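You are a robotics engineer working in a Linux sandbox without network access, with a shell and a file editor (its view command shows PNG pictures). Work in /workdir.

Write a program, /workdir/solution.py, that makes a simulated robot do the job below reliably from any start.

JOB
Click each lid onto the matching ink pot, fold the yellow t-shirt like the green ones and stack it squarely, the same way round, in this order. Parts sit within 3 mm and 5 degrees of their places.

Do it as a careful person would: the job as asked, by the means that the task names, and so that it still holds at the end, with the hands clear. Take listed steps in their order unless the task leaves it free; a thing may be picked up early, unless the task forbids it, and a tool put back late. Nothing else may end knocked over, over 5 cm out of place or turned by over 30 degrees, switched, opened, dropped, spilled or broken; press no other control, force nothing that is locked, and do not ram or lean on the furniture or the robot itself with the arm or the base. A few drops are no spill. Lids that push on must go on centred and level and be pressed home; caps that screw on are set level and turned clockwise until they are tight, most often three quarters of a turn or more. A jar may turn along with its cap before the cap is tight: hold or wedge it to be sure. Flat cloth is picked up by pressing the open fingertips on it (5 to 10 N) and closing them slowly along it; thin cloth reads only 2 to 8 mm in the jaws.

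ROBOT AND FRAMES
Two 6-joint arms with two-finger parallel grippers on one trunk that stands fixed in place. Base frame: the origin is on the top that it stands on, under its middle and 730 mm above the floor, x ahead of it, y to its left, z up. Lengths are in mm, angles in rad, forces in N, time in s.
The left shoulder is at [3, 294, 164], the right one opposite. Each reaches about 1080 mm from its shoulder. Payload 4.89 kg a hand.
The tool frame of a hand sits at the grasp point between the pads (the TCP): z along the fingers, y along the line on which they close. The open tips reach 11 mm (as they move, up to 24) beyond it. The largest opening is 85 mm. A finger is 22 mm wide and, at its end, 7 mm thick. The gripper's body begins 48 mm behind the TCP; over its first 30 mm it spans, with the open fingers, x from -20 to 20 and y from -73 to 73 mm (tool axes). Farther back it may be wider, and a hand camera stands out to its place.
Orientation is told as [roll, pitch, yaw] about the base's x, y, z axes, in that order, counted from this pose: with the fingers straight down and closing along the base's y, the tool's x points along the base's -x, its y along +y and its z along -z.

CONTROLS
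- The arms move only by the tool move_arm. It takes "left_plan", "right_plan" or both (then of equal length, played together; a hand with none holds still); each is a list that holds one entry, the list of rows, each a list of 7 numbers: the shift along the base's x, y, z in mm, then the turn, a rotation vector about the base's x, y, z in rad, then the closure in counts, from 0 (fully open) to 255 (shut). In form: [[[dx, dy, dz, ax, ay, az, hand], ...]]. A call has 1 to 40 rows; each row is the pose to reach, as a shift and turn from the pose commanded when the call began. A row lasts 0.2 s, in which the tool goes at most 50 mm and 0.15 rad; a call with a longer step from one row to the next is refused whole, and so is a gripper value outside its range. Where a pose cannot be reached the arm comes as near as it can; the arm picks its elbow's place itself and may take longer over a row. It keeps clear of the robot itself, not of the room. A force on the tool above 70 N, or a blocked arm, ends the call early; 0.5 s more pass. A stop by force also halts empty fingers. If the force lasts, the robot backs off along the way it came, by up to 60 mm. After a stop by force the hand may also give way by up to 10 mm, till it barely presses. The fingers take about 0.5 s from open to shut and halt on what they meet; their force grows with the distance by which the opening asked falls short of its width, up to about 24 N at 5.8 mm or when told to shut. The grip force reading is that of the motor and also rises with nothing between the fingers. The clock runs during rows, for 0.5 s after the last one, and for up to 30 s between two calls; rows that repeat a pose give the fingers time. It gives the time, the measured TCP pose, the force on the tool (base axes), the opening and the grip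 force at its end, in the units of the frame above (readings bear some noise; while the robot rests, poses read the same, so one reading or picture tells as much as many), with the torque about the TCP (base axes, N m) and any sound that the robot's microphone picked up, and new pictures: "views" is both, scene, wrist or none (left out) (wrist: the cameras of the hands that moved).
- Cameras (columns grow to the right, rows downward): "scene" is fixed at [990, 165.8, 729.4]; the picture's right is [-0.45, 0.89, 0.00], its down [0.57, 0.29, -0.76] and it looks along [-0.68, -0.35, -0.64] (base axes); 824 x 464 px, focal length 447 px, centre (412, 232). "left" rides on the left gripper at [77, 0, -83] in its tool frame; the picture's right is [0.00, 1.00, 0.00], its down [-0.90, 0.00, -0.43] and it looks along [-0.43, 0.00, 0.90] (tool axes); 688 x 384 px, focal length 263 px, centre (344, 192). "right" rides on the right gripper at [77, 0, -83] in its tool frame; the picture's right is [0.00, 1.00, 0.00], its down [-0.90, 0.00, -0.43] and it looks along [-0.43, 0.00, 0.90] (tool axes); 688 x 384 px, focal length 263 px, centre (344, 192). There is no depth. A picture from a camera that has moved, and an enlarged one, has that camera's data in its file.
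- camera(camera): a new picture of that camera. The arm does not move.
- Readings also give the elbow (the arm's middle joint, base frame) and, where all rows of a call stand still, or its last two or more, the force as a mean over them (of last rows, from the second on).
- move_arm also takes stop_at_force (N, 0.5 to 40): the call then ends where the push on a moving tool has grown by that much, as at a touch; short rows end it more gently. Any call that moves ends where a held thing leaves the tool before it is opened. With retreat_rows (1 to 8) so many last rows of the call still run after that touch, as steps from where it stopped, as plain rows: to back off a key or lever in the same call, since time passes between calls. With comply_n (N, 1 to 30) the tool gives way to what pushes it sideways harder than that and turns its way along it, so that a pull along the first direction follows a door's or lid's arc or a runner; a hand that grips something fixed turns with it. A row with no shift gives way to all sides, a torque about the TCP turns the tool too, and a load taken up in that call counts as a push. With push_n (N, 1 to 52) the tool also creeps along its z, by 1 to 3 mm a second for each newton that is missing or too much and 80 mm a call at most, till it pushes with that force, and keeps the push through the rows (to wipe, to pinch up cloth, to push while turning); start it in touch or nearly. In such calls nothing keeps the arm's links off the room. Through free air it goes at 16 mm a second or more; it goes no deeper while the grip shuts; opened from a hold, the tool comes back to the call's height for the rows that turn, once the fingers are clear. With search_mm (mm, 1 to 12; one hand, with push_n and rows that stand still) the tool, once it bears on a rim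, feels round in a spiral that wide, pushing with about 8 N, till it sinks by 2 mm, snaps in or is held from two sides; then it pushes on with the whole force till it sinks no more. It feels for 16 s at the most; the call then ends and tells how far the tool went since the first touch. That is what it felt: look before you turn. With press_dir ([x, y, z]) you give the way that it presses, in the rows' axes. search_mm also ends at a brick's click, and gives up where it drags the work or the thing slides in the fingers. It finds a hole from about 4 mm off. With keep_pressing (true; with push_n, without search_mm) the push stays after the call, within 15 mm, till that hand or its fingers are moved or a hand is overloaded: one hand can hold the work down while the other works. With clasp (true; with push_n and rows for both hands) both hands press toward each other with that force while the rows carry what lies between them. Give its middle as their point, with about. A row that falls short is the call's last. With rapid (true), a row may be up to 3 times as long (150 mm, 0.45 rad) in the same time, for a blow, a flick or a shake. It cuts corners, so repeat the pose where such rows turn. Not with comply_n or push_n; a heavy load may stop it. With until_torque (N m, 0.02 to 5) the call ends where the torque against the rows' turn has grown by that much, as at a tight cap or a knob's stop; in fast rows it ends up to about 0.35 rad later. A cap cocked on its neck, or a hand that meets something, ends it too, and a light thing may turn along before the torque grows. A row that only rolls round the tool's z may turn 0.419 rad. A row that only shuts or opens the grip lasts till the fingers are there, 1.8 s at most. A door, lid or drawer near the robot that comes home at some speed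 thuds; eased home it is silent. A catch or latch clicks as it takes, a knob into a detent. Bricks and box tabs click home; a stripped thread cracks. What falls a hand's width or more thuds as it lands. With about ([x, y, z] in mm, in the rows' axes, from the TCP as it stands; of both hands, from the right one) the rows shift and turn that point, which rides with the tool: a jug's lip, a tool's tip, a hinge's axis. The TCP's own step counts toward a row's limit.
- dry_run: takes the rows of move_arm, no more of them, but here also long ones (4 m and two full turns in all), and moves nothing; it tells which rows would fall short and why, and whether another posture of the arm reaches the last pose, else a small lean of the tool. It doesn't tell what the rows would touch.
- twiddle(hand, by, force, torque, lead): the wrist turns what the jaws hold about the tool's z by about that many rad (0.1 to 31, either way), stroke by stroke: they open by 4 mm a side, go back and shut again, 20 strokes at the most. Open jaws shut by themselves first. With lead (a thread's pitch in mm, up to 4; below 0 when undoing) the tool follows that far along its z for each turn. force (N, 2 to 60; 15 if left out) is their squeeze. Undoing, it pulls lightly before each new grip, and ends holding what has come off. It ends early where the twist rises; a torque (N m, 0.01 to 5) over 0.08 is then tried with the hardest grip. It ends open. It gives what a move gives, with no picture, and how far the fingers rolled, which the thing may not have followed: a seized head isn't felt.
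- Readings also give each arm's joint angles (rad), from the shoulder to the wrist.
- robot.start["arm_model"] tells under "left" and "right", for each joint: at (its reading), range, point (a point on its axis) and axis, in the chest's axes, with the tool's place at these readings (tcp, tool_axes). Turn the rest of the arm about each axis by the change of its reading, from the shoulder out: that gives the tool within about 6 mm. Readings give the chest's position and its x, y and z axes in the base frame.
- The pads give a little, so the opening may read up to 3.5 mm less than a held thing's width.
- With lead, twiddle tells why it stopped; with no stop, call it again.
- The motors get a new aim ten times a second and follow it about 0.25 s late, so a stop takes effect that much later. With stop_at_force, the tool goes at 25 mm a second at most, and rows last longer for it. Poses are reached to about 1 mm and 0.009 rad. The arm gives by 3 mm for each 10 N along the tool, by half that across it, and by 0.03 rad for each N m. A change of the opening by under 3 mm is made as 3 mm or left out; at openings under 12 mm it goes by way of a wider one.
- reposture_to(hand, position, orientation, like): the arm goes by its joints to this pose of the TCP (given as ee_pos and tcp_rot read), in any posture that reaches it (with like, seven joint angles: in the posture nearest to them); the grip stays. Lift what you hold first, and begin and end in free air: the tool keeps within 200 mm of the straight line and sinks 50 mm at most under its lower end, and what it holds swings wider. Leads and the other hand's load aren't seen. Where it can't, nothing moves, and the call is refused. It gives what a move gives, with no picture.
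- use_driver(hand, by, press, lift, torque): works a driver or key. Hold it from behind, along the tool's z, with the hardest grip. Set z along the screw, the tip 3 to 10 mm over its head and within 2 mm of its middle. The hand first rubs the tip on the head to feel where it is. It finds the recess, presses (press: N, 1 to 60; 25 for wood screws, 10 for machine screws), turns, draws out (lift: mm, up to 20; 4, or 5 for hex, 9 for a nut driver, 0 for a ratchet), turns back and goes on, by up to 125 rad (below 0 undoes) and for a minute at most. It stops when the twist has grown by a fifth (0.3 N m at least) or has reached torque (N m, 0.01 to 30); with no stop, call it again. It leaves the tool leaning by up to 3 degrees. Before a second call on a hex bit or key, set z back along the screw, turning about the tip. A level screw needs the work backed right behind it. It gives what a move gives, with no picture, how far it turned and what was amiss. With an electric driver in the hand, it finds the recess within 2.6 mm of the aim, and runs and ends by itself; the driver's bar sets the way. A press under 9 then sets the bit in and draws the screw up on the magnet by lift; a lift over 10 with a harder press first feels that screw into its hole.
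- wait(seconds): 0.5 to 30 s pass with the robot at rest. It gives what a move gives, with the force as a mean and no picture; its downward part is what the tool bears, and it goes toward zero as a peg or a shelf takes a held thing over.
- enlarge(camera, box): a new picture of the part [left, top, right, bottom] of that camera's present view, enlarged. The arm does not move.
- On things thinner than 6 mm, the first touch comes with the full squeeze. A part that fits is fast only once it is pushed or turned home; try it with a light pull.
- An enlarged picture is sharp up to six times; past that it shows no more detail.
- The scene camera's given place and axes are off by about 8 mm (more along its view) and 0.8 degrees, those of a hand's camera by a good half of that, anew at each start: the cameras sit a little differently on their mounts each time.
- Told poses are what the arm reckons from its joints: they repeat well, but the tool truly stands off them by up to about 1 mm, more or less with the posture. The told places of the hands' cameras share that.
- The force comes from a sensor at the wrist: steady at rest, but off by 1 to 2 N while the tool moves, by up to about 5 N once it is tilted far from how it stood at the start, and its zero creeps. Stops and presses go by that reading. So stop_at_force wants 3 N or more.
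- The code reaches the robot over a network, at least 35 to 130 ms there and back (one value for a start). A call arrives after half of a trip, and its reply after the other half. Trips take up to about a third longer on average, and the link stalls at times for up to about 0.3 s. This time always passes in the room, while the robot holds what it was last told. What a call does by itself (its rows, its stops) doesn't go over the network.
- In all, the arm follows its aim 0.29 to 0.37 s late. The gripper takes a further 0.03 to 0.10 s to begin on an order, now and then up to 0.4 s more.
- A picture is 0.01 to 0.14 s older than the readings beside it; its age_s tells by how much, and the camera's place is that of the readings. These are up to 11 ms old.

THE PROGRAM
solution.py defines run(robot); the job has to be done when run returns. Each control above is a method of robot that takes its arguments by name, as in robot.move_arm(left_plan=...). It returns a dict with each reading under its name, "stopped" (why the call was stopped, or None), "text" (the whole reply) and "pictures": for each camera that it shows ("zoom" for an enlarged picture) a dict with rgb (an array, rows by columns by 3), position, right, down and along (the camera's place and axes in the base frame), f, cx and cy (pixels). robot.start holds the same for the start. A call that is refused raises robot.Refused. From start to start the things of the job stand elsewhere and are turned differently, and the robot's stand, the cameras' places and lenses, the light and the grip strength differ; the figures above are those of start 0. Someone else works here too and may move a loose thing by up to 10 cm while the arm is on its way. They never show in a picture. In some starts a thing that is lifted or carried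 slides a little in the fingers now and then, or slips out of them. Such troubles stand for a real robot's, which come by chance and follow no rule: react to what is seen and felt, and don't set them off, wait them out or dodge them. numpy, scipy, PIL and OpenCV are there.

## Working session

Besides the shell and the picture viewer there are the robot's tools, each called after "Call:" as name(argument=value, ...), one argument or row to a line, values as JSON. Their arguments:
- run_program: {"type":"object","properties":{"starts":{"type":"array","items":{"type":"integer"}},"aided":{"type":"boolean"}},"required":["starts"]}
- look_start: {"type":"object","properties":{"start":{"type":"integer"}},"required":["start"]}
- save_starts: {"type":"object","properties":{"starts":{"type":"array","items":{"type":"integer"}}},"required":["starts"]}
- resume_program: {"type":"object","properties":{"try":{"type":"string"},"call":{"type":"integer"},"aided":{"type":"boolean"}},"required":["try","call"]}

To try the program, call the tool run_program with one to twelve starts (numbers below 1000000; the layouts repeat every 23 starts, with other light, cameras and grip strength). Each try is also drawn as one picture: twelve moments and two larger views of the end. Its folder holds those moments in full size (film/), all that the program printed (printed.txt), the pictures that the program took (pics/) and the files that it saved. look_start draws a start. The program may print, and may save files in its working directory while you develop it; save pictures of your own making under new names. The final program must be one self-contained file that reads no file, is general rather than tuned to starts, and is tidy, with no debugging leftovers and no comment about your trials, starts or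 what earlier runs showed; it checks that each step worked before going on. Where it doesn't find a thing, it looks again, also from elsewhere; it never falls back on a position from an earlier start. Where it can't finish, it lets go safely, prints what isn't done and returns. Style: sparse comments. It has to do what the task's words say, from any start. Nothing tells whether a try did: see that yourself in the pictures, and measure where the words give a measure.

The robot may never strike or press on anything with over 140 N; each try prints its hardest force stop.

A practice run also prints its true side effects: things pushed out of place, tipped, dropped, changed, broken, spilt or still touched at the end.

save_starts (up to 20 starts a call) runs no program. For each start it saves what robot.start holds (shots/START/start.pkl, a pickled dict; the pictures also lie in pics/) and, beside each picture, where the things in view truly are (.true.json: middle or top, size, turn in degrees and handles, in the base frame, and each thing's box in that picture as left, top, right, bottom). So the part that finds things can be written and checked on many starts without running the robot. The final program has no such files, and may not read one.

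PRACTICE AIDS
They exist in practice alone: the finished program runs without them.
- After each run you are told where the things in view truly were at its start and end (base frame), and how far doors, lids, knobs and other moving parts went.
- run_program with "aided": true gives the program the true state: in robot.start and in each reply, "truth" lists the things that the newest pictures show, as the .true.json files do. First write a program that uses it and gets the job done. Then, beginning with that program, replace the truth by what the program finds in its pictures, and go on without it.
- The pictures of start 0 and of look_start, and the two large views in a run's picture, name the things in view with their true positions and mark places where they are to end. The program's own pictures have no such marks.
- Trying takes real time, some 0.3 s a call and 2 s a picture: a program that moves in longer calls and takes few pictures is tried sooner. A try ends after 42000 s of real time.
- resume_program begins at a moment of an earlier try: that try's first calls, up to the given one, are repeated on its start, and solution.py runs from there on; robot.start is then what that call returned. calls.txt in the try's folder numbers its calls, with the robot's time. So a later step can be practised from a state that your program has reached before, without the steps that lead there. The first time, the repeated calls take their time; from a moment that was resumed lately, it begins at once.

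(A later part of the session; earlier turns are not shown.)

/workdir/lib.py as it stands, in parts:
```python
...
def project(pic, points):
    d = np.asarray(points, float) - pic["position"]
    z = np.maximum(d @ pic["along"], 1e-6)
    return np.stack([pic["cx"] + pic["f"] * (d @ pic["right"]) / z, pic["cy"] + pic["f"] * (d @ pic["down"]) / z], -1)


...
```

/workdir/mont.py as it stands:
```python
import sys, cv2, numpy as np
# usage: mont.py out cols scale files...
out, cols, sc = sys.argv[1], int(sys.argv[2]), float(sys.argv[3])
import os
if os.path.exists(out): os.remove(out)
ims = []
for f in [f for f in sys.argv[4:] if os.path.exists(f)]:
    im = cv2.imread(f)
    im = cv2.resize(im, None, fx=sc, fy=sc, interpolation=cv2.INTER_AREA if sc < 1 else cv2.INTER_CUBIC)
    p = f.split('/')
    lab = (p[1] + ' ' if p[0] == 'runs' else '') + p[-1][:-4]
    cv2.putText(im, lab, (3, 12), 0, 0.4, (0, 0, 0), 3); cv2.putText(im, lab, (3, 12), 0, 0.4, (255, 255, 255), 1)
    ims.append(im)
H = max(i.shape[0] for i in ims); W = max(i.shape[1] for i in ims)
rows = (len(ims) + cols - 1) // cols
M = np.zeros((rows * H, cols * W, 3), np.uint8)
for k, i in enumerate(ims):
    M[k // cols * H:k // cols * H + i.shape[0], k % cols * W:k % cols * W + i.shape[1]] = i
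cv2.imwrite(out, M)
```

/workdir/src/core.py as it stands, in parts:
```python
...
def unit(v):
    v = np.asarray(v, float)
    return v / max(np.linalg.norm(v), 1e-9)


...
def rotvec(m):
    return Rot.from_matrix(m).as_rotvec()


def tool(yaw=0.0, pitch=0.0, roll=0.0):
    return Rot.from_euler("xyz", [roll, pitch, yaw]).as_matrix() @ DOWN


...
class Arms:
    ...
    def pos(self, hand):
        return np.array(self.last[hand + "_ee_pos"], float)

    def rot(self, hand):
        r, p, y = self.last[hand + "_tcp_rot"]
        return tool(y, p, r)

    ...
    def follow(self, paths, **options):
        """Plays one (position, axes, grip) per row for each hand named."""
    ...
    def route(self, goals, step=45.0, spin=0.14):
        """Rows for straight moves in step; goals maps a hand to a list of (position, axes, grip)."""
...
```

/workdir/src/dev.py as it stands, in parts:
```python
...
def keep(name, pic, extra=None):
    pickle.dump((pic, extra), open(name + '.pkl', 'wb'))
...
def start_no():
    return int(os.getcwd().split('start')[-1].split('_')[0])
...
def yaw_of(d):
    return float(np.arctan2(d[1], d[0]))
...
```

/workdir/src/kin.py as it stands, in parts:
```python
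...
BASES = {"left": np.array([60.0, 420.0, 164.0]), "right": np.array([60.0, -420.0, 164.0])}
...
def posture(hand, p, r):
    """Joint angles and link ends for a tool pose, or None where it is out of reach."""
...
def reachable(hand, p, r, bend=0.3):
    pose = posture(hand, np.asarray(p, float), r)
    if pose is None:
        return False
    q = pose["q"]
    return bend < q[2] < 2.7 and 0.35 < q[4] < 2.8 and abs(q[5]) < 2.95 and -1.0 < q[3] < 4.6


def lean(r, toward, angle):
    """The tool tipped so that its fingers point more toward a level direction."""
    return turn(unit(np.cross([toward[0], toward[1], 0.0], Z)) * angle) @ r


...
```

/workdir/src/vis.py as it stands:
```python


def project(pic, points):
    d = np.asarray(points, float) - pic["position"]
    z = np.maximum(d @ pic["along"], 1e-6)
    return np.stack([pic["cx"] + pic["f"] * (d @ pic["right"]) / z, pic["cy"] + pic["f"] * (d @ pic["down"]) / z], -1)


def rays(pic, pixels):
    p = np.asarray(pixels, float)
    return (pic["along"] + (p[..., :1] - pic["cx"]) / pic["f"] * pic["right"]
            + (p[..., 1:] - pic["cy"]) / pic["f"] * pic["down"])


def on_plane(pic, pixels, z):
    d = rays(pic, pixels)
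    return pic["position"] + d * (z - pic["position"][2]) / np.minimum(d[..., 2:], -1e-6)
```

View /workdir/tmp/a.png

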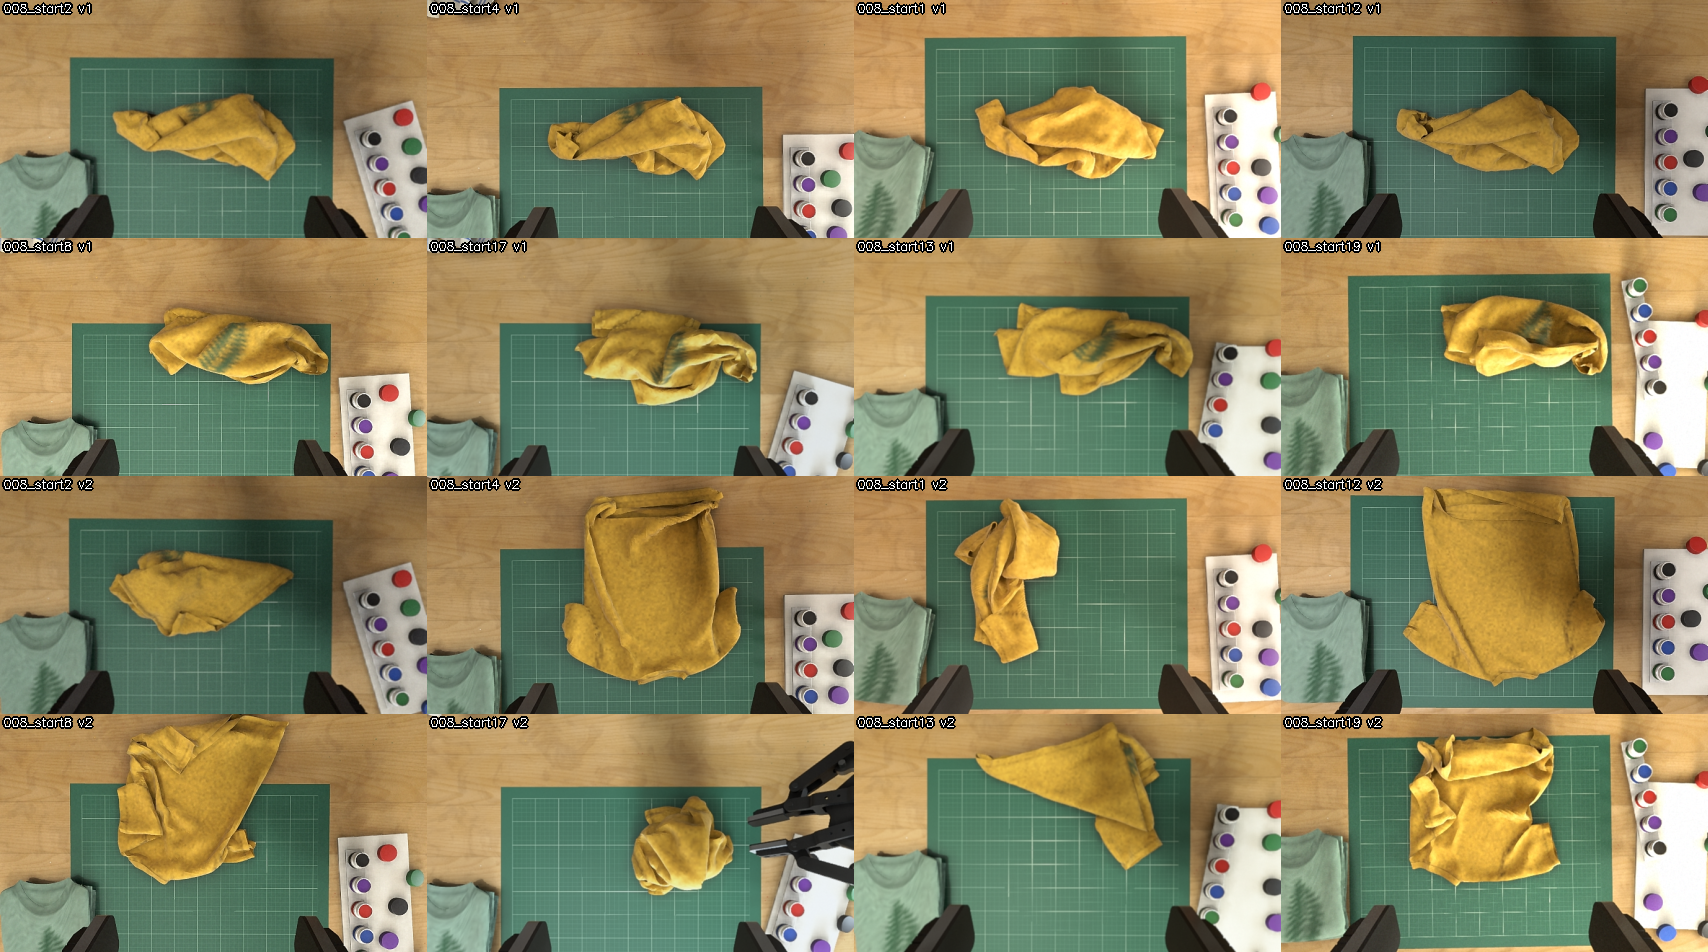

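```bash
cd /workdir; for s in 4 1 12 17 13 19; do echo == $s; grep -E "hang|fin|caught|taut|shake|laid|corner" runs/008_start$s/log.txt | sed 's/F\[[^]]*\]//g; s/the force on the tool changed by as much as was asked; the commanded pose now lies on the row.s line, as far along as the tool got//; s/out of reach, approached as far as the arm can//' | cut -c1-260; done; python3 - <<'E'
import pickle,cv2,numpy as np
from lib import *
rows=[]
for s in (2,4,1,12):
    D=pickle.load(open(f'runs/008_start{s}/hang.pkl','rb'))[0]; ims=[]
    for pic,t,p,r in D:
        im=pic['rgb'].copy(); 
        for k,q in enumerate(project(pic,np.array(t[0]['own_corners']))): cv2.circle(im,tuple(q.astype(int)),5,[(255,0,0),(255,0,255),(0,255,255),(0,0,255)][k],1)
        ims.append(im[::-1,::-1][:,230:460])
    ims.append(cv2.imread(f'runs/008_start{s}/h5.png')[::-1,::-1,::-1][:,230:460]); ims.append(cv2.imread(f'runs/008_start{s}/h6.png')[::-1,::-1,::-1][:,230:460])
    rows.append(np.hstack(ims))
cv2.imwrite('tmp/a.png',cv2.resize(np.vstack(rows)[...,::-1],None,fx=.85,fy=.85,interpolation=cv2.INTER_AREA))
E
```

```text
== 4
[280] laid t=22.6  l [420, 250, 380] w85.3  r [430, -421, 261] w85.3  own [[377,-174,37],[476,-74,4],[446,-102,1],[449,-389,8]] neck [480,-254,10] open 0.28 top 68
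[378] corner t=34.0  l [474, -92, 27] w3.2  r [420, -520, 380] w85.3  own [[377,-173,37],[477,-77,3],[464,-106,0],[449,-389,8]] neck [480,-254,11] open 0.26 top 68
[472] hang t=38.9  l [370, -89, 547] w3.2  r [430, -379, 329] w85.3  own [[284,-135,423],[372,-74,522],[320,-70,206],[413,-151,144]] neck [302,-98,139] open 0.11 top 542
[595] fin [  12. -114. -133.]
[665] caught t=53.1  l [370, -90, 550] w2.9  r [381, -201, 414] w2.9  own [[382,-196,415],[361,-73,525],[315,-107,207],[429,-97,141]] neck [313,-119,118] open 0.11 top 546
[786] taut t=57.3 stopped in row 9 (left hand):  l [400, -78, 479] w2.3  r [400, -402, 479] w2.9  own [[400,-397,481],[391,-77,449],[343,-104,152],[345,-377,161]] neck [417,-227,72] open 0.16 top 491
[924] laid t=62.1  right hand : row 20 (row 20: the arm would meet the robot's body; short by 18.0 mm and 0.0 rad) l [259, -79, 41] w2.3  r [273, -399, 52] w2.9  own [[273,-394,54],[251,-79,11],[495,-70,1],[533,-372,8]] neck [627,-206,4] open 0.75 top 65
== 1
[289] laid t=25.1  l [420, 250, 380] w85.0  r [430, -420, 260] w85.0  own [[387,-212,7],[462,-44,2],[447,-99,1],[422,-391,2]] neck [481,-236,2] open 0.33 top 51
[471] corner t=43.4  l [462, -62, 28] w3.8  r [420, -520, 380] w85.0  own [[387,-211,8],[462,-53,1],[448,-100,6],[422,-391,2]] neck [482,-234,2] open 0.32 top 49
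[537] hang t=48.4  l [369, -90, 546] w3.8  r [430, -380, 330] w85.0  own [[346,-67,363],[369,-81,519],[315,-99,206],[313,-125,107]] neck [412,-106,117] open 0.12 top 541
[630] fin [  -7.  -27. -188.]
[753] caught t=60.2  l [370, -90, 550] w3.5  r [362, -114, 359] w2.8  own [[362,-108,354],[365,-101,521],[404,-95,202],[429,-46,102]] neck [349,-95,115] open 0.11 top 545
[881] taut t=64.0 stopped in row 6 (right hand):  l [400, -97, 480] w0.3  r [400, -384, 480] w2.8  own [[400,-377,474],[329,-235,336],[449,-378,333],[481,-340,157]] neck [429,-424,222] open 0.15 top 494
[945] shake t=66.2  l [400, -98, 480] w0.3  r [400, -381, 480] w2.8  own [[399,-375,475],[347,-275,308],[444,-376,330],[464,-366,154]] neck [404,-418,220] open 0.11 top 495
[1081] laid t=71.0  right hand : row 20 (row 20: the arm would meet the robot's body; short by 36.0 mm and 0.0 rad) l [260, -99, 40] w0.3  r [287, -382, 65] w2.8  own [[286,-375,60],[377,-311,2],[378,-446,33],[598,-367,4]] neck [499,-412,2] open 0.28 top 84
== 12
[398] laid t=28.0  l [420, 250, 380] w85.2  r [430, -420, 260] w85.2  own [[393,-178,9],[470,-69,6],[440,-101,2],[419,-397,20]] neck [492,-277,2] open 0.29 top 67
[473] corner t=39.7  l [469, -87, 27] w3.5  r [421, -520, 380] w85.2  own [[396,-173,10],[470,-75,10],[459,-103,0],[419,-397,20]] neck [492,-277,2] open 0.28 top 67
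[532] hang t=44.5  l [369, -89, 547] w3.5  r [430, -381, 331] w85.2  own [[340,-12,281],[370,-77,530],[277,-105,217],[421,-79,68]] neck [342,-180,120] open 0.15 top 541
[814] fin [  16.  -45. -285.]
[970] caught t=63.7  l [370, -90, 550] w2.8  r [386, -132, 263] w1.5  own [[385,-114,262],[387,-91,534],[355,-18,212],[391,-153,60]] neck [331,-60,110] open 0.12 top 544
[1150] taut t=69.3 stopped in row 10 (left hand):  l [401, -68, 480] w2.8  r [400, -412, 480] w1.5  own [[399,-395,479],[418,-77,467],[362,-60,139],[418,-414,139]] neck [408,-232,70] open 0.14 top 486
[1214] shake t=71.5  l [399, -70, 480] w2.8  r [400, -410, 480] w1.5  own [[400,-392,479],[416,-79,468],[362,-53,140],[419,-412,136]] neck [402,-230,69] open 0.14 top 486
[1359] laid t=76.3  right hand : row 20 (row 20: the arm would meet the robot's body; short by 18.0 mm and 0.0 rad) l [259, -69, 40] w2.8  r [272, -409, 52] w1.5  own [[272,-392,51],[276,-78,28],[507,-31,1],[550,-427,1]] neck [634,-200,2] open 0.83 top 58
== 17
[411] laid t=20.6  l [420, 250, 380] w85.1  r [429, -60, 259] w85.1  own [[410,-382,9],[506,-238,2],[467,-7,13],[366,-325,1]] neck [425,-115,4] open 0.36 top 58
[465] corner t=29.8  l [420, 250, 380] w85.1  r [412, -364, 26] w3.9  own [[413,-383,13],[506,-238,2],[467,-7,13],[366,-325,1]] neck [425,-115,4] open 0.35 top 58
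[529] hang t=34.6  l [480, -40, 330] w85.1  r [418, -330, 547] w3.9  own [[420,-349,534],[366,-345,280],[446,-272,58],[436,-189,246]] neck [469,-303,129] open 0.11 top 547
[781] fin [  -5.    0. -286.]
[976] caught t=52.2  l [415, -334, 261] w6.9  r [420, -330, 549] w3.9  own [[437,-340,537],[412,-366,264],[366,-336,54],[433,-327,223]] neck [429,-356,126] open 0.08 top 549
[1148] taut t=55.4  right hand : row 2 (row 2: joint 6 at its end (1 is at the shoulder); short by 6.0 mm and 0.017 rad) l [402, -133, 452] w6.9  r [408, -358, 500] w3.9  own [[424,-362,486],[352,-215,257],[376,-198,242],[420,-126,415]] neck [427,-151,319] ope
[1338] laid t=58.7  right hand : row 13 (row 13: joint 6 at its end (1 is at the shoulder); short by 23.0 mm and 0.017 rad) l [481, -130, 256] w6.9  r [498, -350, 270] w3.9  own [[514,-352,255],[420,-198,44],[467,-200,44],[505,-123,221]] neck [511,-149,122] op
== 13
[424] laid t=20.6  l [420, 250, 380] w85.3  r [430, -60, 259] w85.3  own [[387,-398,9],[494,-245,2],[459,5,2],[381,-322,1]] neck [400,-94,2] open 0.34 top 50
[485] corner t=29.5  l [420, 250, 380] w85.3  r [390, -380, 26] w4.4  own [[387,-401,10],[494,-245,2],[459,5,2],[381,-322,1]] neck [400,-94,2] open 0.34 top 50
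[548] hang t=34.4  l [480, -40, 330] w85.3  r [418, -330, 548] w4.4  own [[415,-351,532],[312,-278,301],[474,-286,60],[455,-181,249]] neck [453,-339,124] open 0.11 top 547
[700] fin [  -6.   52. -268.]
[800] caught t=47.0  l [414, -281, 279] w4.0  r [420, -330, 550] w4.0  own [[401,-325,533],[414,-280,269],[417,-401,59],[399,-377,217]] neck [421,-297,125] open 0.08 top 549
[958] taut t=51.0 stopped in row 7 (left hand):  l [401, -90, 480] w4.0  r [400, -389, 480] w4.0  own [[381,-375,470],[401,-93,482],[394,-120,174],[416,-143,332]] neck [406,-92,326] open 0.15 top 496
[1039] shake t=53.2  l [400, -92, 480] w4.0  r [400, -388, 480] w4.0  own [[381,-374,470],[400,-95,483],[398,-116,175],[415,-142,333]] neck [405,-90,327] open 0.15 top 497
[1227] laid t=57.8  right hand : row 19 (row 19: the arm would meet the robot's body; short by 17.0 mm and 0.0 rad) l [291, -93, 70] w4.0  r [304, -388, 82] w4.0  own [[284,-374,72],[291,-96,72],[529,-133,3],[406,-140,12]] neck [355,-78,1] open 0.29 top 87
== 19
[397] laid t=21.1  l [420, 250, 379] w85.3  r [429, -60, 258] w85.3  own [[412,-339,2],[409,-271,39],[468,-35,17],[364,-311,1]] neck [416,-117,2] open 0.31 top 65
[488] corner t=31.1  l [420, 250, 379] w85.3  r [409, -321, 30] w5.2  own [[412,-344,4],[415,-271,42],[468,-35,17],[376,-310,1]] neck [416,-117,2] open 0.30 top 64
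[562] hang t=36.0  l [480, -40, 330] w85.3  r [420, -330, 547] w5.2  own [[422,-352,522],[413,-355,322],[448,-264,140],[367,-353,378]] neck [421,-306,267] open 0.11 top 547
[784] fin [  -6.   32. -228.]
[935] caught t=48.2  l [414, -301, 319] w4.1  r [420, -330, 550] w4.3  own [[411,-311,520],[414,-294,320],[404,-386,137],[462,-287,379]] neck [437,-337,265] open 0.11 top 549
[1079] taut t=51.5 stopped in row 4 (right hand):  l [400, -106, 479] w4.1  r [400, -373, 480] w4.3  own [[391,-340,467],[399,-105,478],[378,-113,168],[452,-331,315]] neck [440,-341,186] open 0.13 top 500
[1179] shake t=53.6  l [400, -108, 480] w4.1  r [400, -372, 480] w4.3  own [[391,-340,467],[399,-107,479],[382,-116,166],[448,-337,313]] neck [434,-345,184] open 0.12 top 500
[1370] laid t=58.1  right hand : row 19 (row 19: the arm would meet the robot's body; short by 14.0 mm and 0.0 rad) l [293, -108, 73] w4.1  r [301, -371, 80] w4.3  own [[291,-338,67],[293,-108,71],[529,-110,1],[449,-359,24]] neck [542,-358,4] open 0.52 top 93
```

View /workdir/tmp/a.png

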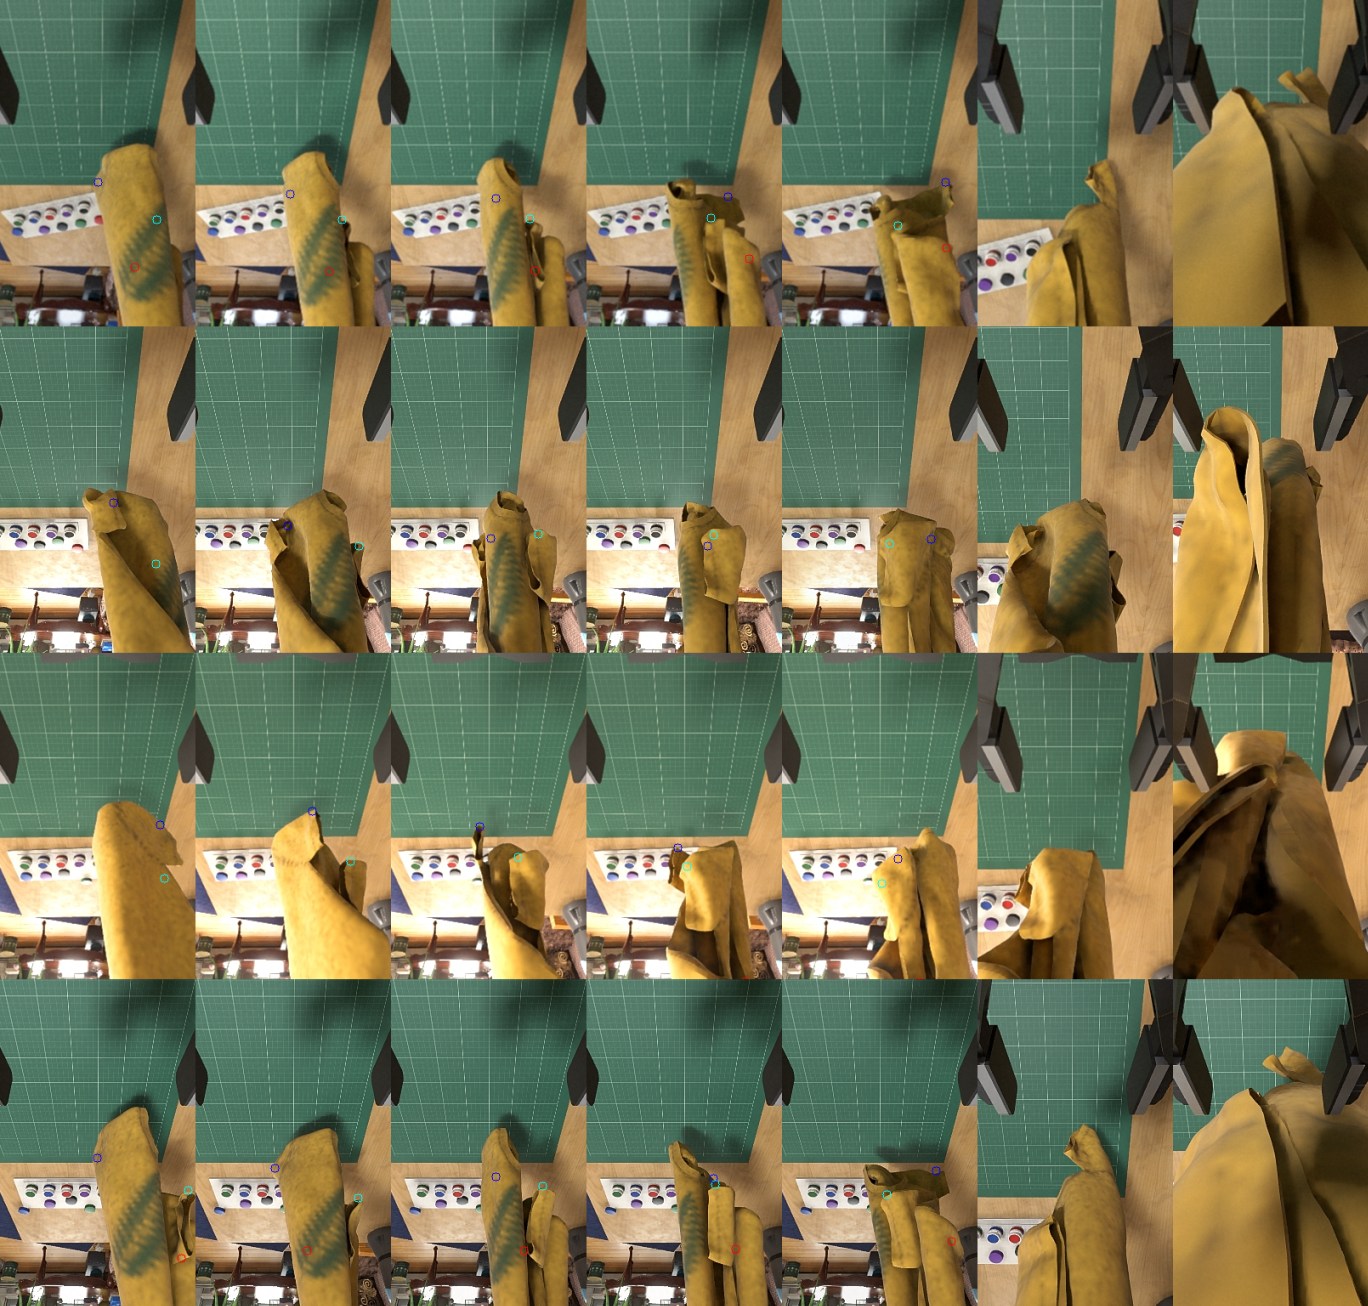

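```bash
cd /workdir
cat > src/e7.py <<'E'

def run(robot):
    A = Arms(robot); rng = np.random.default_rng(start_no()); out = []
    for hand, other, sg in (('right', 'left', 1), ('left', 'right', -1)):
        A.follow(A.route({other: [([450, sg * 500, 400], tool(0)), ([150, sg * 900, 400], tool(sg * 1.0))], hand: [([500, -sg * 300, 350], tool(0))]}))
        p0, r0 = A.pos(hand), A.rot(hand)
        n = 0
        while n < 700:
            kind = rng.random()
            if kind < .55: p = np.array([rng.uniform(100, 400), -sg * rng.uniform(50, 700), rng.choice([25, 25, rng.uniform(20, 400)])])
            else: p = np.array([rng.uniform(-80, 450), -sg * rng.uniform(-500, 250), rng.choice([25, 25, rng.uniform(20, 400)])])
            w = p - BASES[hand]; a = rng.uniform(-np.pi, np.pi)
            r = lean(tool(yaw_of(w) + rng.uniform(-2, 2)), [np.cos(a), np.sin(a)], rng.choice([0, rng.uniform(0, 1), rng.uniform(0, 1)]))
            if not reachable(hand, p, r, 0.1): continue
            n += 1
            mid = np.array([max(p[0] + 150, 450), p[1] * .7 + p0[1] * .3, max(p[2], 150)])
            rows = [[*map(float, q - p0), *map(float, rotvec(rr @ r0.T)), 0.0] for q, rr in ((mid, r), (p, r))]
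            try: t = robot.dry_run(**{hand + '_plan': [rows]})['text']
            except robot.Refused as e: t = 'REF ' + str(e)
            out.append((hand, p, r, mid, t))
    keep('dry', out)
E
cat src/core.py src/vis.py src/kin.py src/dev.py src/e7.py > solution.py
```

```text
(no output)
```

Call:
run_program(
  starts=[4],
)

```text
start 4: the program ran to its end; ended at 171 s after 1402 calls; force stops 0; side effects: none; picture: runs/009_start4/film.png
truly, at the start (base frame, mm): ink pot strip middle [607.0, 89.0, 21.0], turned 90.0 degrees; green pot lid middle [546.0, 150.0, 11.0], turned 177.0 degrees; blue pot lid middle [763.0, 192.0, 10.0], turned -157.0 degrees; red pot lid middle [488.0, 190.0, 11.0], turned 165.0 degrees; purple pot lid middle [662.0, 162.0, 11.0], turned -152.0 degrees; black pot lid middle [606.0, 173.0, 11.0], turned 90.0 degrees; yellow t-shirt middle [362.0, -603.0, 33.0], its own corners (two of the hem, then the upper outer ends) [[317.0, -581.0, 1.0], [382.0, -592.0, 1.0], [449.0, -597.0, 1.0], [293.0, -633.0, 1.0]], the middle of its top edge [406.0, -605.0, 39.0], 18% lying open; inking mat middle [607.0, 131.0, 3.0], turned 90.0 degrees; folded green t-shirt middle [671.0, -627.0, 31.0], turned 94.0 degrees; folded green t-shirt middle [670.0, -633.0, 10.0], turned 91.0 degrees
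truly, at the end (base frame, mm): ink pot strip middle [607.0, 89.0, 21.0], turned 90.0 degrees; green pot lid middle [546.0, 150.0, 11.0], turned 177.0 degrees; blue pot lid middle [763.0, 192.0, 10.0], turned -157.0 degrees; red pot lid middle [488.0, 190.0, 11.0], turned 165.0 degrees; purple pot lid middle [662.0, 162.0, 11.0], turned -152.0 degrees; black pot lid middle [606.0, 173.0, 11.0], turned 90.0 degrees; yellow t-shirt middle [362.0, -603.0, 33.0], its own corners (two of the hem, then the upper outer ends) [[317.0, -581.0, 1.0], [382.0, -592.0, 1.0], [449.0, -597.0, 1.0], [293.0, -633.0, 1.0]], the middle of its top edge [406.0, -605.0, 39.0], 18% lying open; inking mat middle [607.0, 131.0, 3.0], turned 90.0 degrees
```

```bash
cd /workdir; python3 - <<'E'
import pickle,re,collections
D=pickle.load(open('runs/009_start4/dry.pkl','rb'))[0]
c=collections.Counter(re.sub(r'[\d.]+ mm|[\d.]+ rad|\[.*?\]','#',d[4])[:200] for d in D)
for k,v in c.most_common(22): print(v,k)
E
```

```text
1104 every row is in reach
45 right hand would fall short: row 2 (row 2: the arm would meet the other arm; short by # and #; no clear posture reaches the last pose from here)
39 left hand would fall short: row 2 (row 2: the arm would meet the other arm; short by # and #; no clear posture reaches the last pose from here)
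32 left hand would fall short: row 2 (row 2: the arm would meet the robot's body; short by # and #; no clear posture reaches the last pose from here; it does with the tool turned by # rad about the base 
29 left hand would fall short: row 2 (row 2: the arm would meet the other arm; short by # and #; no clear posture reaches the last pose from here; it does with the tool turned by # rad about the base axe
24 right hand would fall short: row 2 (row 2: the arm would meet the robot's body; short by # and #; no clear posture reaches the last pose from here)
24 right hand would fall short: row 2 (row 2: the arm would meet the robot's body; short by # and #; no clear posture reaches the last pose from here; it does with the tool turned by # rad about the base
21 left hand would fall short: row 2 (row 2: the arm would meet the robot's body; short by # and #; no clear posture reaches the last pose from here)
12 right hand would fall short: row 1, 2 (row 1: joint 6 at its end (1 is at the shoulder); short by # and #; another posture of the arm reaches the last pose)
12 left hand would fall short: row 2 (row 2: the arm would meet the robot's body; short by # and #; another posture of the arm reaches the last pose)
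10 right hand would fall short: row 2 (row 2: the arm would meet the other arm; short by # and #; no clear posture reaches the last pose from here; it does with the tool turned by # rad about the base ax
10 left hand would fall short: row 1, 2 (row 1: joint 6 at its end (1 is at the shoulder); short by # and #; another posture of the arm reaches the last pose)
8 right hand would fall short: row 1, 2 (row 1: joint 6 at its end (1 is at the shoulder); short by # and #; no clear posture reaches the last pose from here; it does with the tool turned by # rad about
8 left hand would fall short: row 1, 2 (row 1: joint 6 at its end (1 is at the shoulder); short by # and #; no clear posture reaches the last pose from here)
7 right hand would fall short: row 1, 2 (row 1: joint 6 at its end (1 is at the shoulder); short by # and #; no clear posture reaches the last pose from here)
5 right hand would fall short: row 2 (row 2: the arm would meet the robot's body; short by # and #; another posture of the arm reaches the last pose)
3 left hand would fall short: row 1, 2 (row 1: joint 6 at its end (1 is at the shoulder); short by # and #; no clear posture reaches the last pose from here; it does with the tool turned by # rad about 
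1 right hand would fall short: row 2 (row 2: joint 6 at its end (1 is at the shoulder); short by # and #; another posture of the arm reaches the last pose)
1 right hand would fall short: row 2 (row 2: the arm would meet the other arm; short by # and #; another posture of the arm reaches the last pose)
1 left hand would fall short: row 1, 2 (row 1: the arm would meet the robot's body; short by # and #; no clear posture reaches the last pose from here; it does with the tool turned by # rad about the ba
1 left hand would fall short: row 2 (row 2: joint 6 at its end (1 is at the shoulder); short by # and #; no clear posture reaches the last pose from here)
1 left hand would fall short: row 1, 2 (row 1: joint 3 at its end (1 is at the shoulder); short by # and #; another posture of the arm reaches the last pose)
```

```bash
cd /workdir; cat > src/body.py <<'E'


def limbs(hand, p, r):
    """The arm as capsules (end, end, radius), from the shoulder to the fingertips."""
    pose = posture(hand, np.asarray(p, float), r)
    base, elbow, wrist, centre = BASES[hand], pose["elbow"], pose["wrist"], pose["centre"]
    n, z = pose["inward"], r[:, 2]
    return [(base - 150 * Z, base + 15 * Z, 66),
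            (base + 40 * n, base + 160 * n, 62),
            (base + 138 * n, elbow + 138 * n, 52),
            (elbow + 20 * n, elbow + 150 * n, 58),
            (elbow + 7 * n, wrist + 7 * n, 42),
            (wrist - 10 * n, wrist + 130 * n, 44),
            (wrist + 134 * n - 15 * pose["link"], centre, 42),
            (centre - 20 * z, p - 110 * z, 46),
            (p + r @ [0, -35, -70], p + r @ [0, 35, -70], 34),
            (p + r @ [-50, 0, -100], p + r @ [80, 0, -100], 24),
            (p - 50 * z, p + 5 * z, 18)]


def gaps(first, second):
    """Distances between the surfaces of two lists of capsules."""
    a, b, ra = (np.array(x, float)[:, None] for x in zip(*first))
    c, d, rc = (np.array(x, float)[None] for x in zip(*second))
    u, v, w = b - a, d - c, a - c
    uu, vv, uv, uw, vw = ((x * y).sum(-1) for x, y in ((u, u), (v, v), (u, v), (u, w), (v, w)))
    s = np.clip((uv * vw - vv * uw) / (uu * vv - uv ** 2 + 1e-6), 0, 1)
    t = np.clip((uv * s + vw) / (vv + 1e-9), 0, 1)
    s = np.clip((uv * t - uw) / (uu + 1e-9), 0, 1)
    return np.linalg.norm(w + s[..., None] * u - t[..., None] * v, axis=-1) - ra - rc
E
cat src/core.py src/vis.py src/kin.py src/body.py > lib.py; cat > tmp/fit.py <<'E'
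import sys; sys.path.insert(0,'/workdir')
from lib import *
import pickle,re
np.set_printoptions(precision=0,suppress=True,linewidth=200)
D=pickle.load(open('runs/009_start4/dry.pkl','rb'))[0]
POLE=[(np.array([0,0,0.]),np.array([0,0,1200.]),20),(np.array([0,0,0.]),np.array([0,0,60.]),45)]
names='base sh upper elbow fore w1 w2 w3 knuck cam fing'.split()
def ev(h,p,r):
    L=limbs(h,p,r); o='left' if h=='right' else 'right'; sg=1 if h=='right' else -1
    O=limbs(o,np.array([150,sg*900,400.]),tool(sg*1.))
    g1=gaps(L[5:],L[:3]); g2=gaps(L[1:],POLE); g3=gaps(L,O); g4=gaps(L[8:],L[4:5])
    f=lambda g,a,b,t:(g.min(),t+':'+a[np.unravel_index(g.argmin(),g.shape)[0]]+'-'+b[np.unravel_index(g.argmin(),g.shape)[1]])
    return min(f(g1,names[5:],names,'self'),f(g2,names[1:],['pole','foot'],'pole'),f(g3,names,names,'oth'),f(g4,names[8:],['fore'],'self'))
import collections
ok=collections.defaultdict(list); bad=collections.defaultdict(list); bd=collections.defaultdict(list)
for h,p,r,mid,t in D:
    g,n=ev(h,p,r)
    if t.startswith('every'): ok[n].append(g)
    elif '(row 2: the arm would meet' in t:
        bad[n].append(g); s=float(re.search(r'short by ([\d.]+)',t)[1]); q=p+unit(mid-p)*s
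        if posture(h,q,r): g,n=ev(h,q,r); bd[n].append(g)
for n in sorted(set(ok)|set(bad)): print(n,'ok',np.sort(ok[n])[:6],'bad',np.sort(bad[n])[::-1][:5],len(bad[n]),'edge',np.percentile(bd[n],[10,50,90]) if bd[n] else '')
E
python3 tmp/fit.py
```

```text
oth:cam-base ok [16. 17. 24. 32. 46. 53.] bad [-27. -53. -54. -56. -58.] 14 edge [18. 18. 19.]
oth:cam-sh ok [13. 15. 20. 24. 27. 28.] bad [13.  5. -3. -3. -5.] 18 edge [-5.  6. 17.]
oth:cam-upper ok [ 37.  47. 106.] bad [-5.] 1 edge [15. 20. 27.]
oth:fing-base ok [] bad [ -6. -70.] 2 edge [6. 6. 6.]
oth:fing-sh ok [52. 70. 81.] bad [] 0 edge 
oth:knuck-base ok [42. 47.] bad [ 23.  10.  -2.  -3. -14.] 21 edge [14. 23. 31.]
oth:knuck-sh ok [ 13.  31.  37. 119.] bad [ 11.  -2. -11. -84.] 4 edge [ 7. 15. 23.]
oth:knuck-upper ok [ 21.  71. 123. 149.] bad [ 17. -10. -40. -41. -44.] 6 edge [18. 25. 37.]
oth:w2-upper ok [] bad [-77. -83. -83.] 3 edge 
oth:w3-base ok [16. 41.] bad [ -1. -21. -32. -34. -39.] 10 edge [15. 15. 16.]
oth:w3-elbow ok [13.] bad [ 11.   9. -22. -31. -54.] 5 edge [13. 18. 33.]
oth:w3-sh ok [] bad [ 14.  -9. -24. -25. -27.] 32 edge [16. 16. 16.]
oth:w3-upper ok [28. 77.] bad [-22. -41. -44.] 3 edge [-5.  4. 29.]
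pole:cam-foot ok [18. 26. 31. 32. 35. 35.] bad [-34. -35.] 2 edge [-9. -9. -6.]
pole:cam-pole ok [-16.  -0.  15.  19.  25.  35.] bad [ -8. -15. -22. -22. -23.] 11 edge [-22. -15. -12.]
pole:elbow-pole ok [-16.  -0.   8.   9.  14.  16.] bad [ 37.  28.  19. -11. -15.] 21 edge [-12.  13.  31.]
pole:fing-foot ok [32. 52. 76. 95.] bad [  3.   1. -13. -18. -28.] 8 edge [-6. 20. 30.]
pole:fing-pole ok [25.] bad [] 0 edge [-23. -23. -23.]
pole:fore-pole ok [-47. -42. -34. -27. -25.  -6.] bad [ 13.  12.  -7.  -9. -10.] 17 edge [-53. -26.   1.]
pole:knuck-foot ok [12. 14. 16. 17. 17. 21.] bad [12.  6.  5.  1.  0.] 14 edge [ 5. 10. 28.]
pole:knuck-pole ok [ 0. 26. 29. 46. 52. 52.] bad [-19. -30. -44. -52.] 4 edge [-17.  -3.   5.]
pole:sh-foot ok [177. 177. 178. 182. 183.] bad [] 0 edge 
pole:upper-pole ok [ 48.  73. 103. 123.] bad [] 0 edge 
pole:w1-pole ok [-55.  54.  62.] bad [-14. -18. -27. -35. -36.] 11 edge [-2. -2. -2.]
pole:w2-foot ok [18. 26.] bad [] 0 edge 
pole:w2-pole ok [-49. -42. -32. -29. -27. -24.] bad [-10. -31. -32. -47. -56.] 9 edge [-45. -29.  -9.]
pole:w3-pole ok [-19. -12.   3.   7.   8.  18.] bad [ 42. -33. -41. -56. -62.] 5 edge [-48. -30.  -1.]
self:cam-fore ok [ 7. 15. 17. 24. 26. 27.] bad [8.] 1 edge 
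self:cam-sh ok [13. 22. 36. 42. 47. 54.] bad [48. 32.] 2 edge [22. 38. 53.]
self:fing-base ok [65. 72. 84. 89.] bad [54. 34.] 2 edge [49. 49. 49.]
self:fing-sh ok [45. 45. 50. 52. 54. 69.] bad [ 24.  14. -11. -14. -32.] 5 edge [15. 28. 53.]
self:fing-upper ok [ 70.  75. 132. 133.] bad [-22.] 1 edge 
self:knuck-fore ok [52. 57. 59. 62. 66. 68.] bad [43. 33.] 2 edge [34. 35. 35.]
self:knuck-sh ok [43. 48. 52. 53. 53. 56.] bad [60. 26. 25. 10.  3.] 9 edge [18. 33. 44.]
self:knuck-upper ok [99.] bad [] 0 edge 
self:w1-base ok [71. 82.] bad [] 0 edge [32. 32. 32.]
self:w2-upper ok [60. 60. 60. 61. 61. 61.] bad [] 0 edge 
```

```bash
cd /workdir && ls && wc -l src/*.py && cat src/core.py src/vis.py
```

```text
lib.py
mont.py
pics
runs
shots
solution.py
src
start0
tmp
   30 src/body.py
  105 src/core.py
   55 src/dev.py
   17 src/e1.py
   14 src/e2.py
   20 src/e3.py
   23 src/e4.py
   13 src/e5.py
   68 src/e6.py
   21 src/e7.py
   53 src/kin.py
   17 src/vis.py
  436 total
import numpy as np
import cv2
from scipy.spatial.transform import Rotation as Rot

DOWN = np.diag([-1.0, 1.0, -1.0])
CAM_AT = np.array([77.0, 0.0, -83.0])
CAM_TILT = 0.4435
HANDS = ("left", "right")


def unit(v):
    v = np.asarray(v, float)
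    return v / max(np.linalg.norm(v), 1e-9)


def wrap(a, period=2 * np.pi):
    return (a + period / 2) % period - period / 2


def turn(v):
    return Rot.from_rotvec(v).as_matrix()


def rotvec(m):
    return Rot.from_matrix(m).as_rotvec()


def tool(yaw=0.0, pitch=0.0, roll=0.0):
    return Rot.from_euler("xyz", [roll, pitch, yaw]).as_matrix() @ DOWN


def rpy(m):
    return Rot.from_matrix(m @ DOWN).as_euler("xyz")


def counts(width):
    return float(np.clip(255 * (1 - width / 85.0), 0, 255))


class Arms:
    def __init__(self, robot):
        self.robot = robot
        self.last = robot.start
        self.grip = {h: 0.0 if self.last[h + "_grip_width"] > 80 else 255.0 for h in HANDS}

    def take(self, reply):
        self.last = reply
        return reply

    def pos(self, hand):
        return np.array(self.last[hand + "_ee_pos"], float)

    def rot(self, hand):
        r, p, y = self.last[hand + "_tcp_rot"]
        return tool(y, p, r)

    def width(self, hand):
        return self.last[hand + "_grip_width"]

    def force(self, hand):
        return np.array(self.last[hand + "_force"], float)

    def follow(self, paths, **options):
        """Plays one (position, axes, grip) per row for each hand named."""
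        n = max(len(p) for p in paths.values())
        for at in range(0, n, 40):
            plans = {}
            for hand, path in paths.items():
                path = (list(path) + [path[-1]] * (n - len(path)))[at:at + 40]
                p0, r0 = self.pos(hand), self.rot(hand)
                plans[hand + "_plan"] = [[[*map(float, p - p0), *map(float, rotvec(r @ r0.T)), float(g)]
                                          for p, r, g in path]]
                self.grip[hand] = path[-1][2]
            reply = self.take(self.robot.move_arm(**plans, **options))
            if reply["stopped"]:
                break
        return reply

    def route(self, goals, step=45.0, spin=0.14):
        """Rows for straight moves in step; goals maps a hand to a list of (position, axes, grip)."""
        paths = {h: [] for h in goals}
        now = {h: (self.pos(h), self.rot(h), self.grip[h]) for h in goals}
        for k in range(max(len(g) for g in goals.values())):
            legs, n = {}, 1
            for h, way in goals.items():
                goal = tuple(way[min(k, len(way) - 1)]) + (None, None)
                p, r, g = (now[h][i] if goal[i] is None else goal[i] for i in range(3))
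                p = np.asarray(p, float)
                legs[h] = (p, r, g, rotvec(r @ now[h][1].T))
                n = max(n, np.linalg.norm(p - now[h][0]) / step, np.linalg.norm(legs[h][3]) / spin)
            n = int(np.ceil(n))
            for h, (p, r, g, w) in legs.items():
                p0, r0, _ = now[h]
                paths[h] += [(p0 + (p - p0) * i / n, turn(w * i / n) @ r0, g) for i in range(1, n + 1)]
                now[h] = (p, r, g)
        return paths

    def go(self, hand, *way, step=45.0, spin=0.14, **options):
        return self.follow(self.route({hand: way}, step, spin), **options)

    def both(self, left, right, step=45.0, spin=0.14, **options):
        return self.follow(self.route({"left": left, "right": right}, step, spin), **options)

    def look(self, camera):
        return self.robot.camera(camera=camera)["pictures"][camera]


def project(pic, points):
    d = np.asarray(points, float) - pic["position"]
    z = np.maximum(d @ pic["along"], 1e-6)
    return np.stack([pic["cx"] + pic["f"] * (d @ pic["right"]) / z, pic["cy"] + pic["f"] * (d @ pic["down"]) / z], -1)


def rays(pic, pixels):
    p = np.asarray(pixels, float)
    return (pic["along"] + (p[..., :1] - pic["cx"]) / pic["f"] * pic["right"]
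            + (p[..., 1:] - pic["cy"]) / pic["f"] * pic["down"])


def on_plane(pic, pixels, z):
    d = rays(pic, pixels)
    return pic["position"] + d * (z - pic["position"][2]) / np.minimum(d[..., 2:], -1e-6)
```

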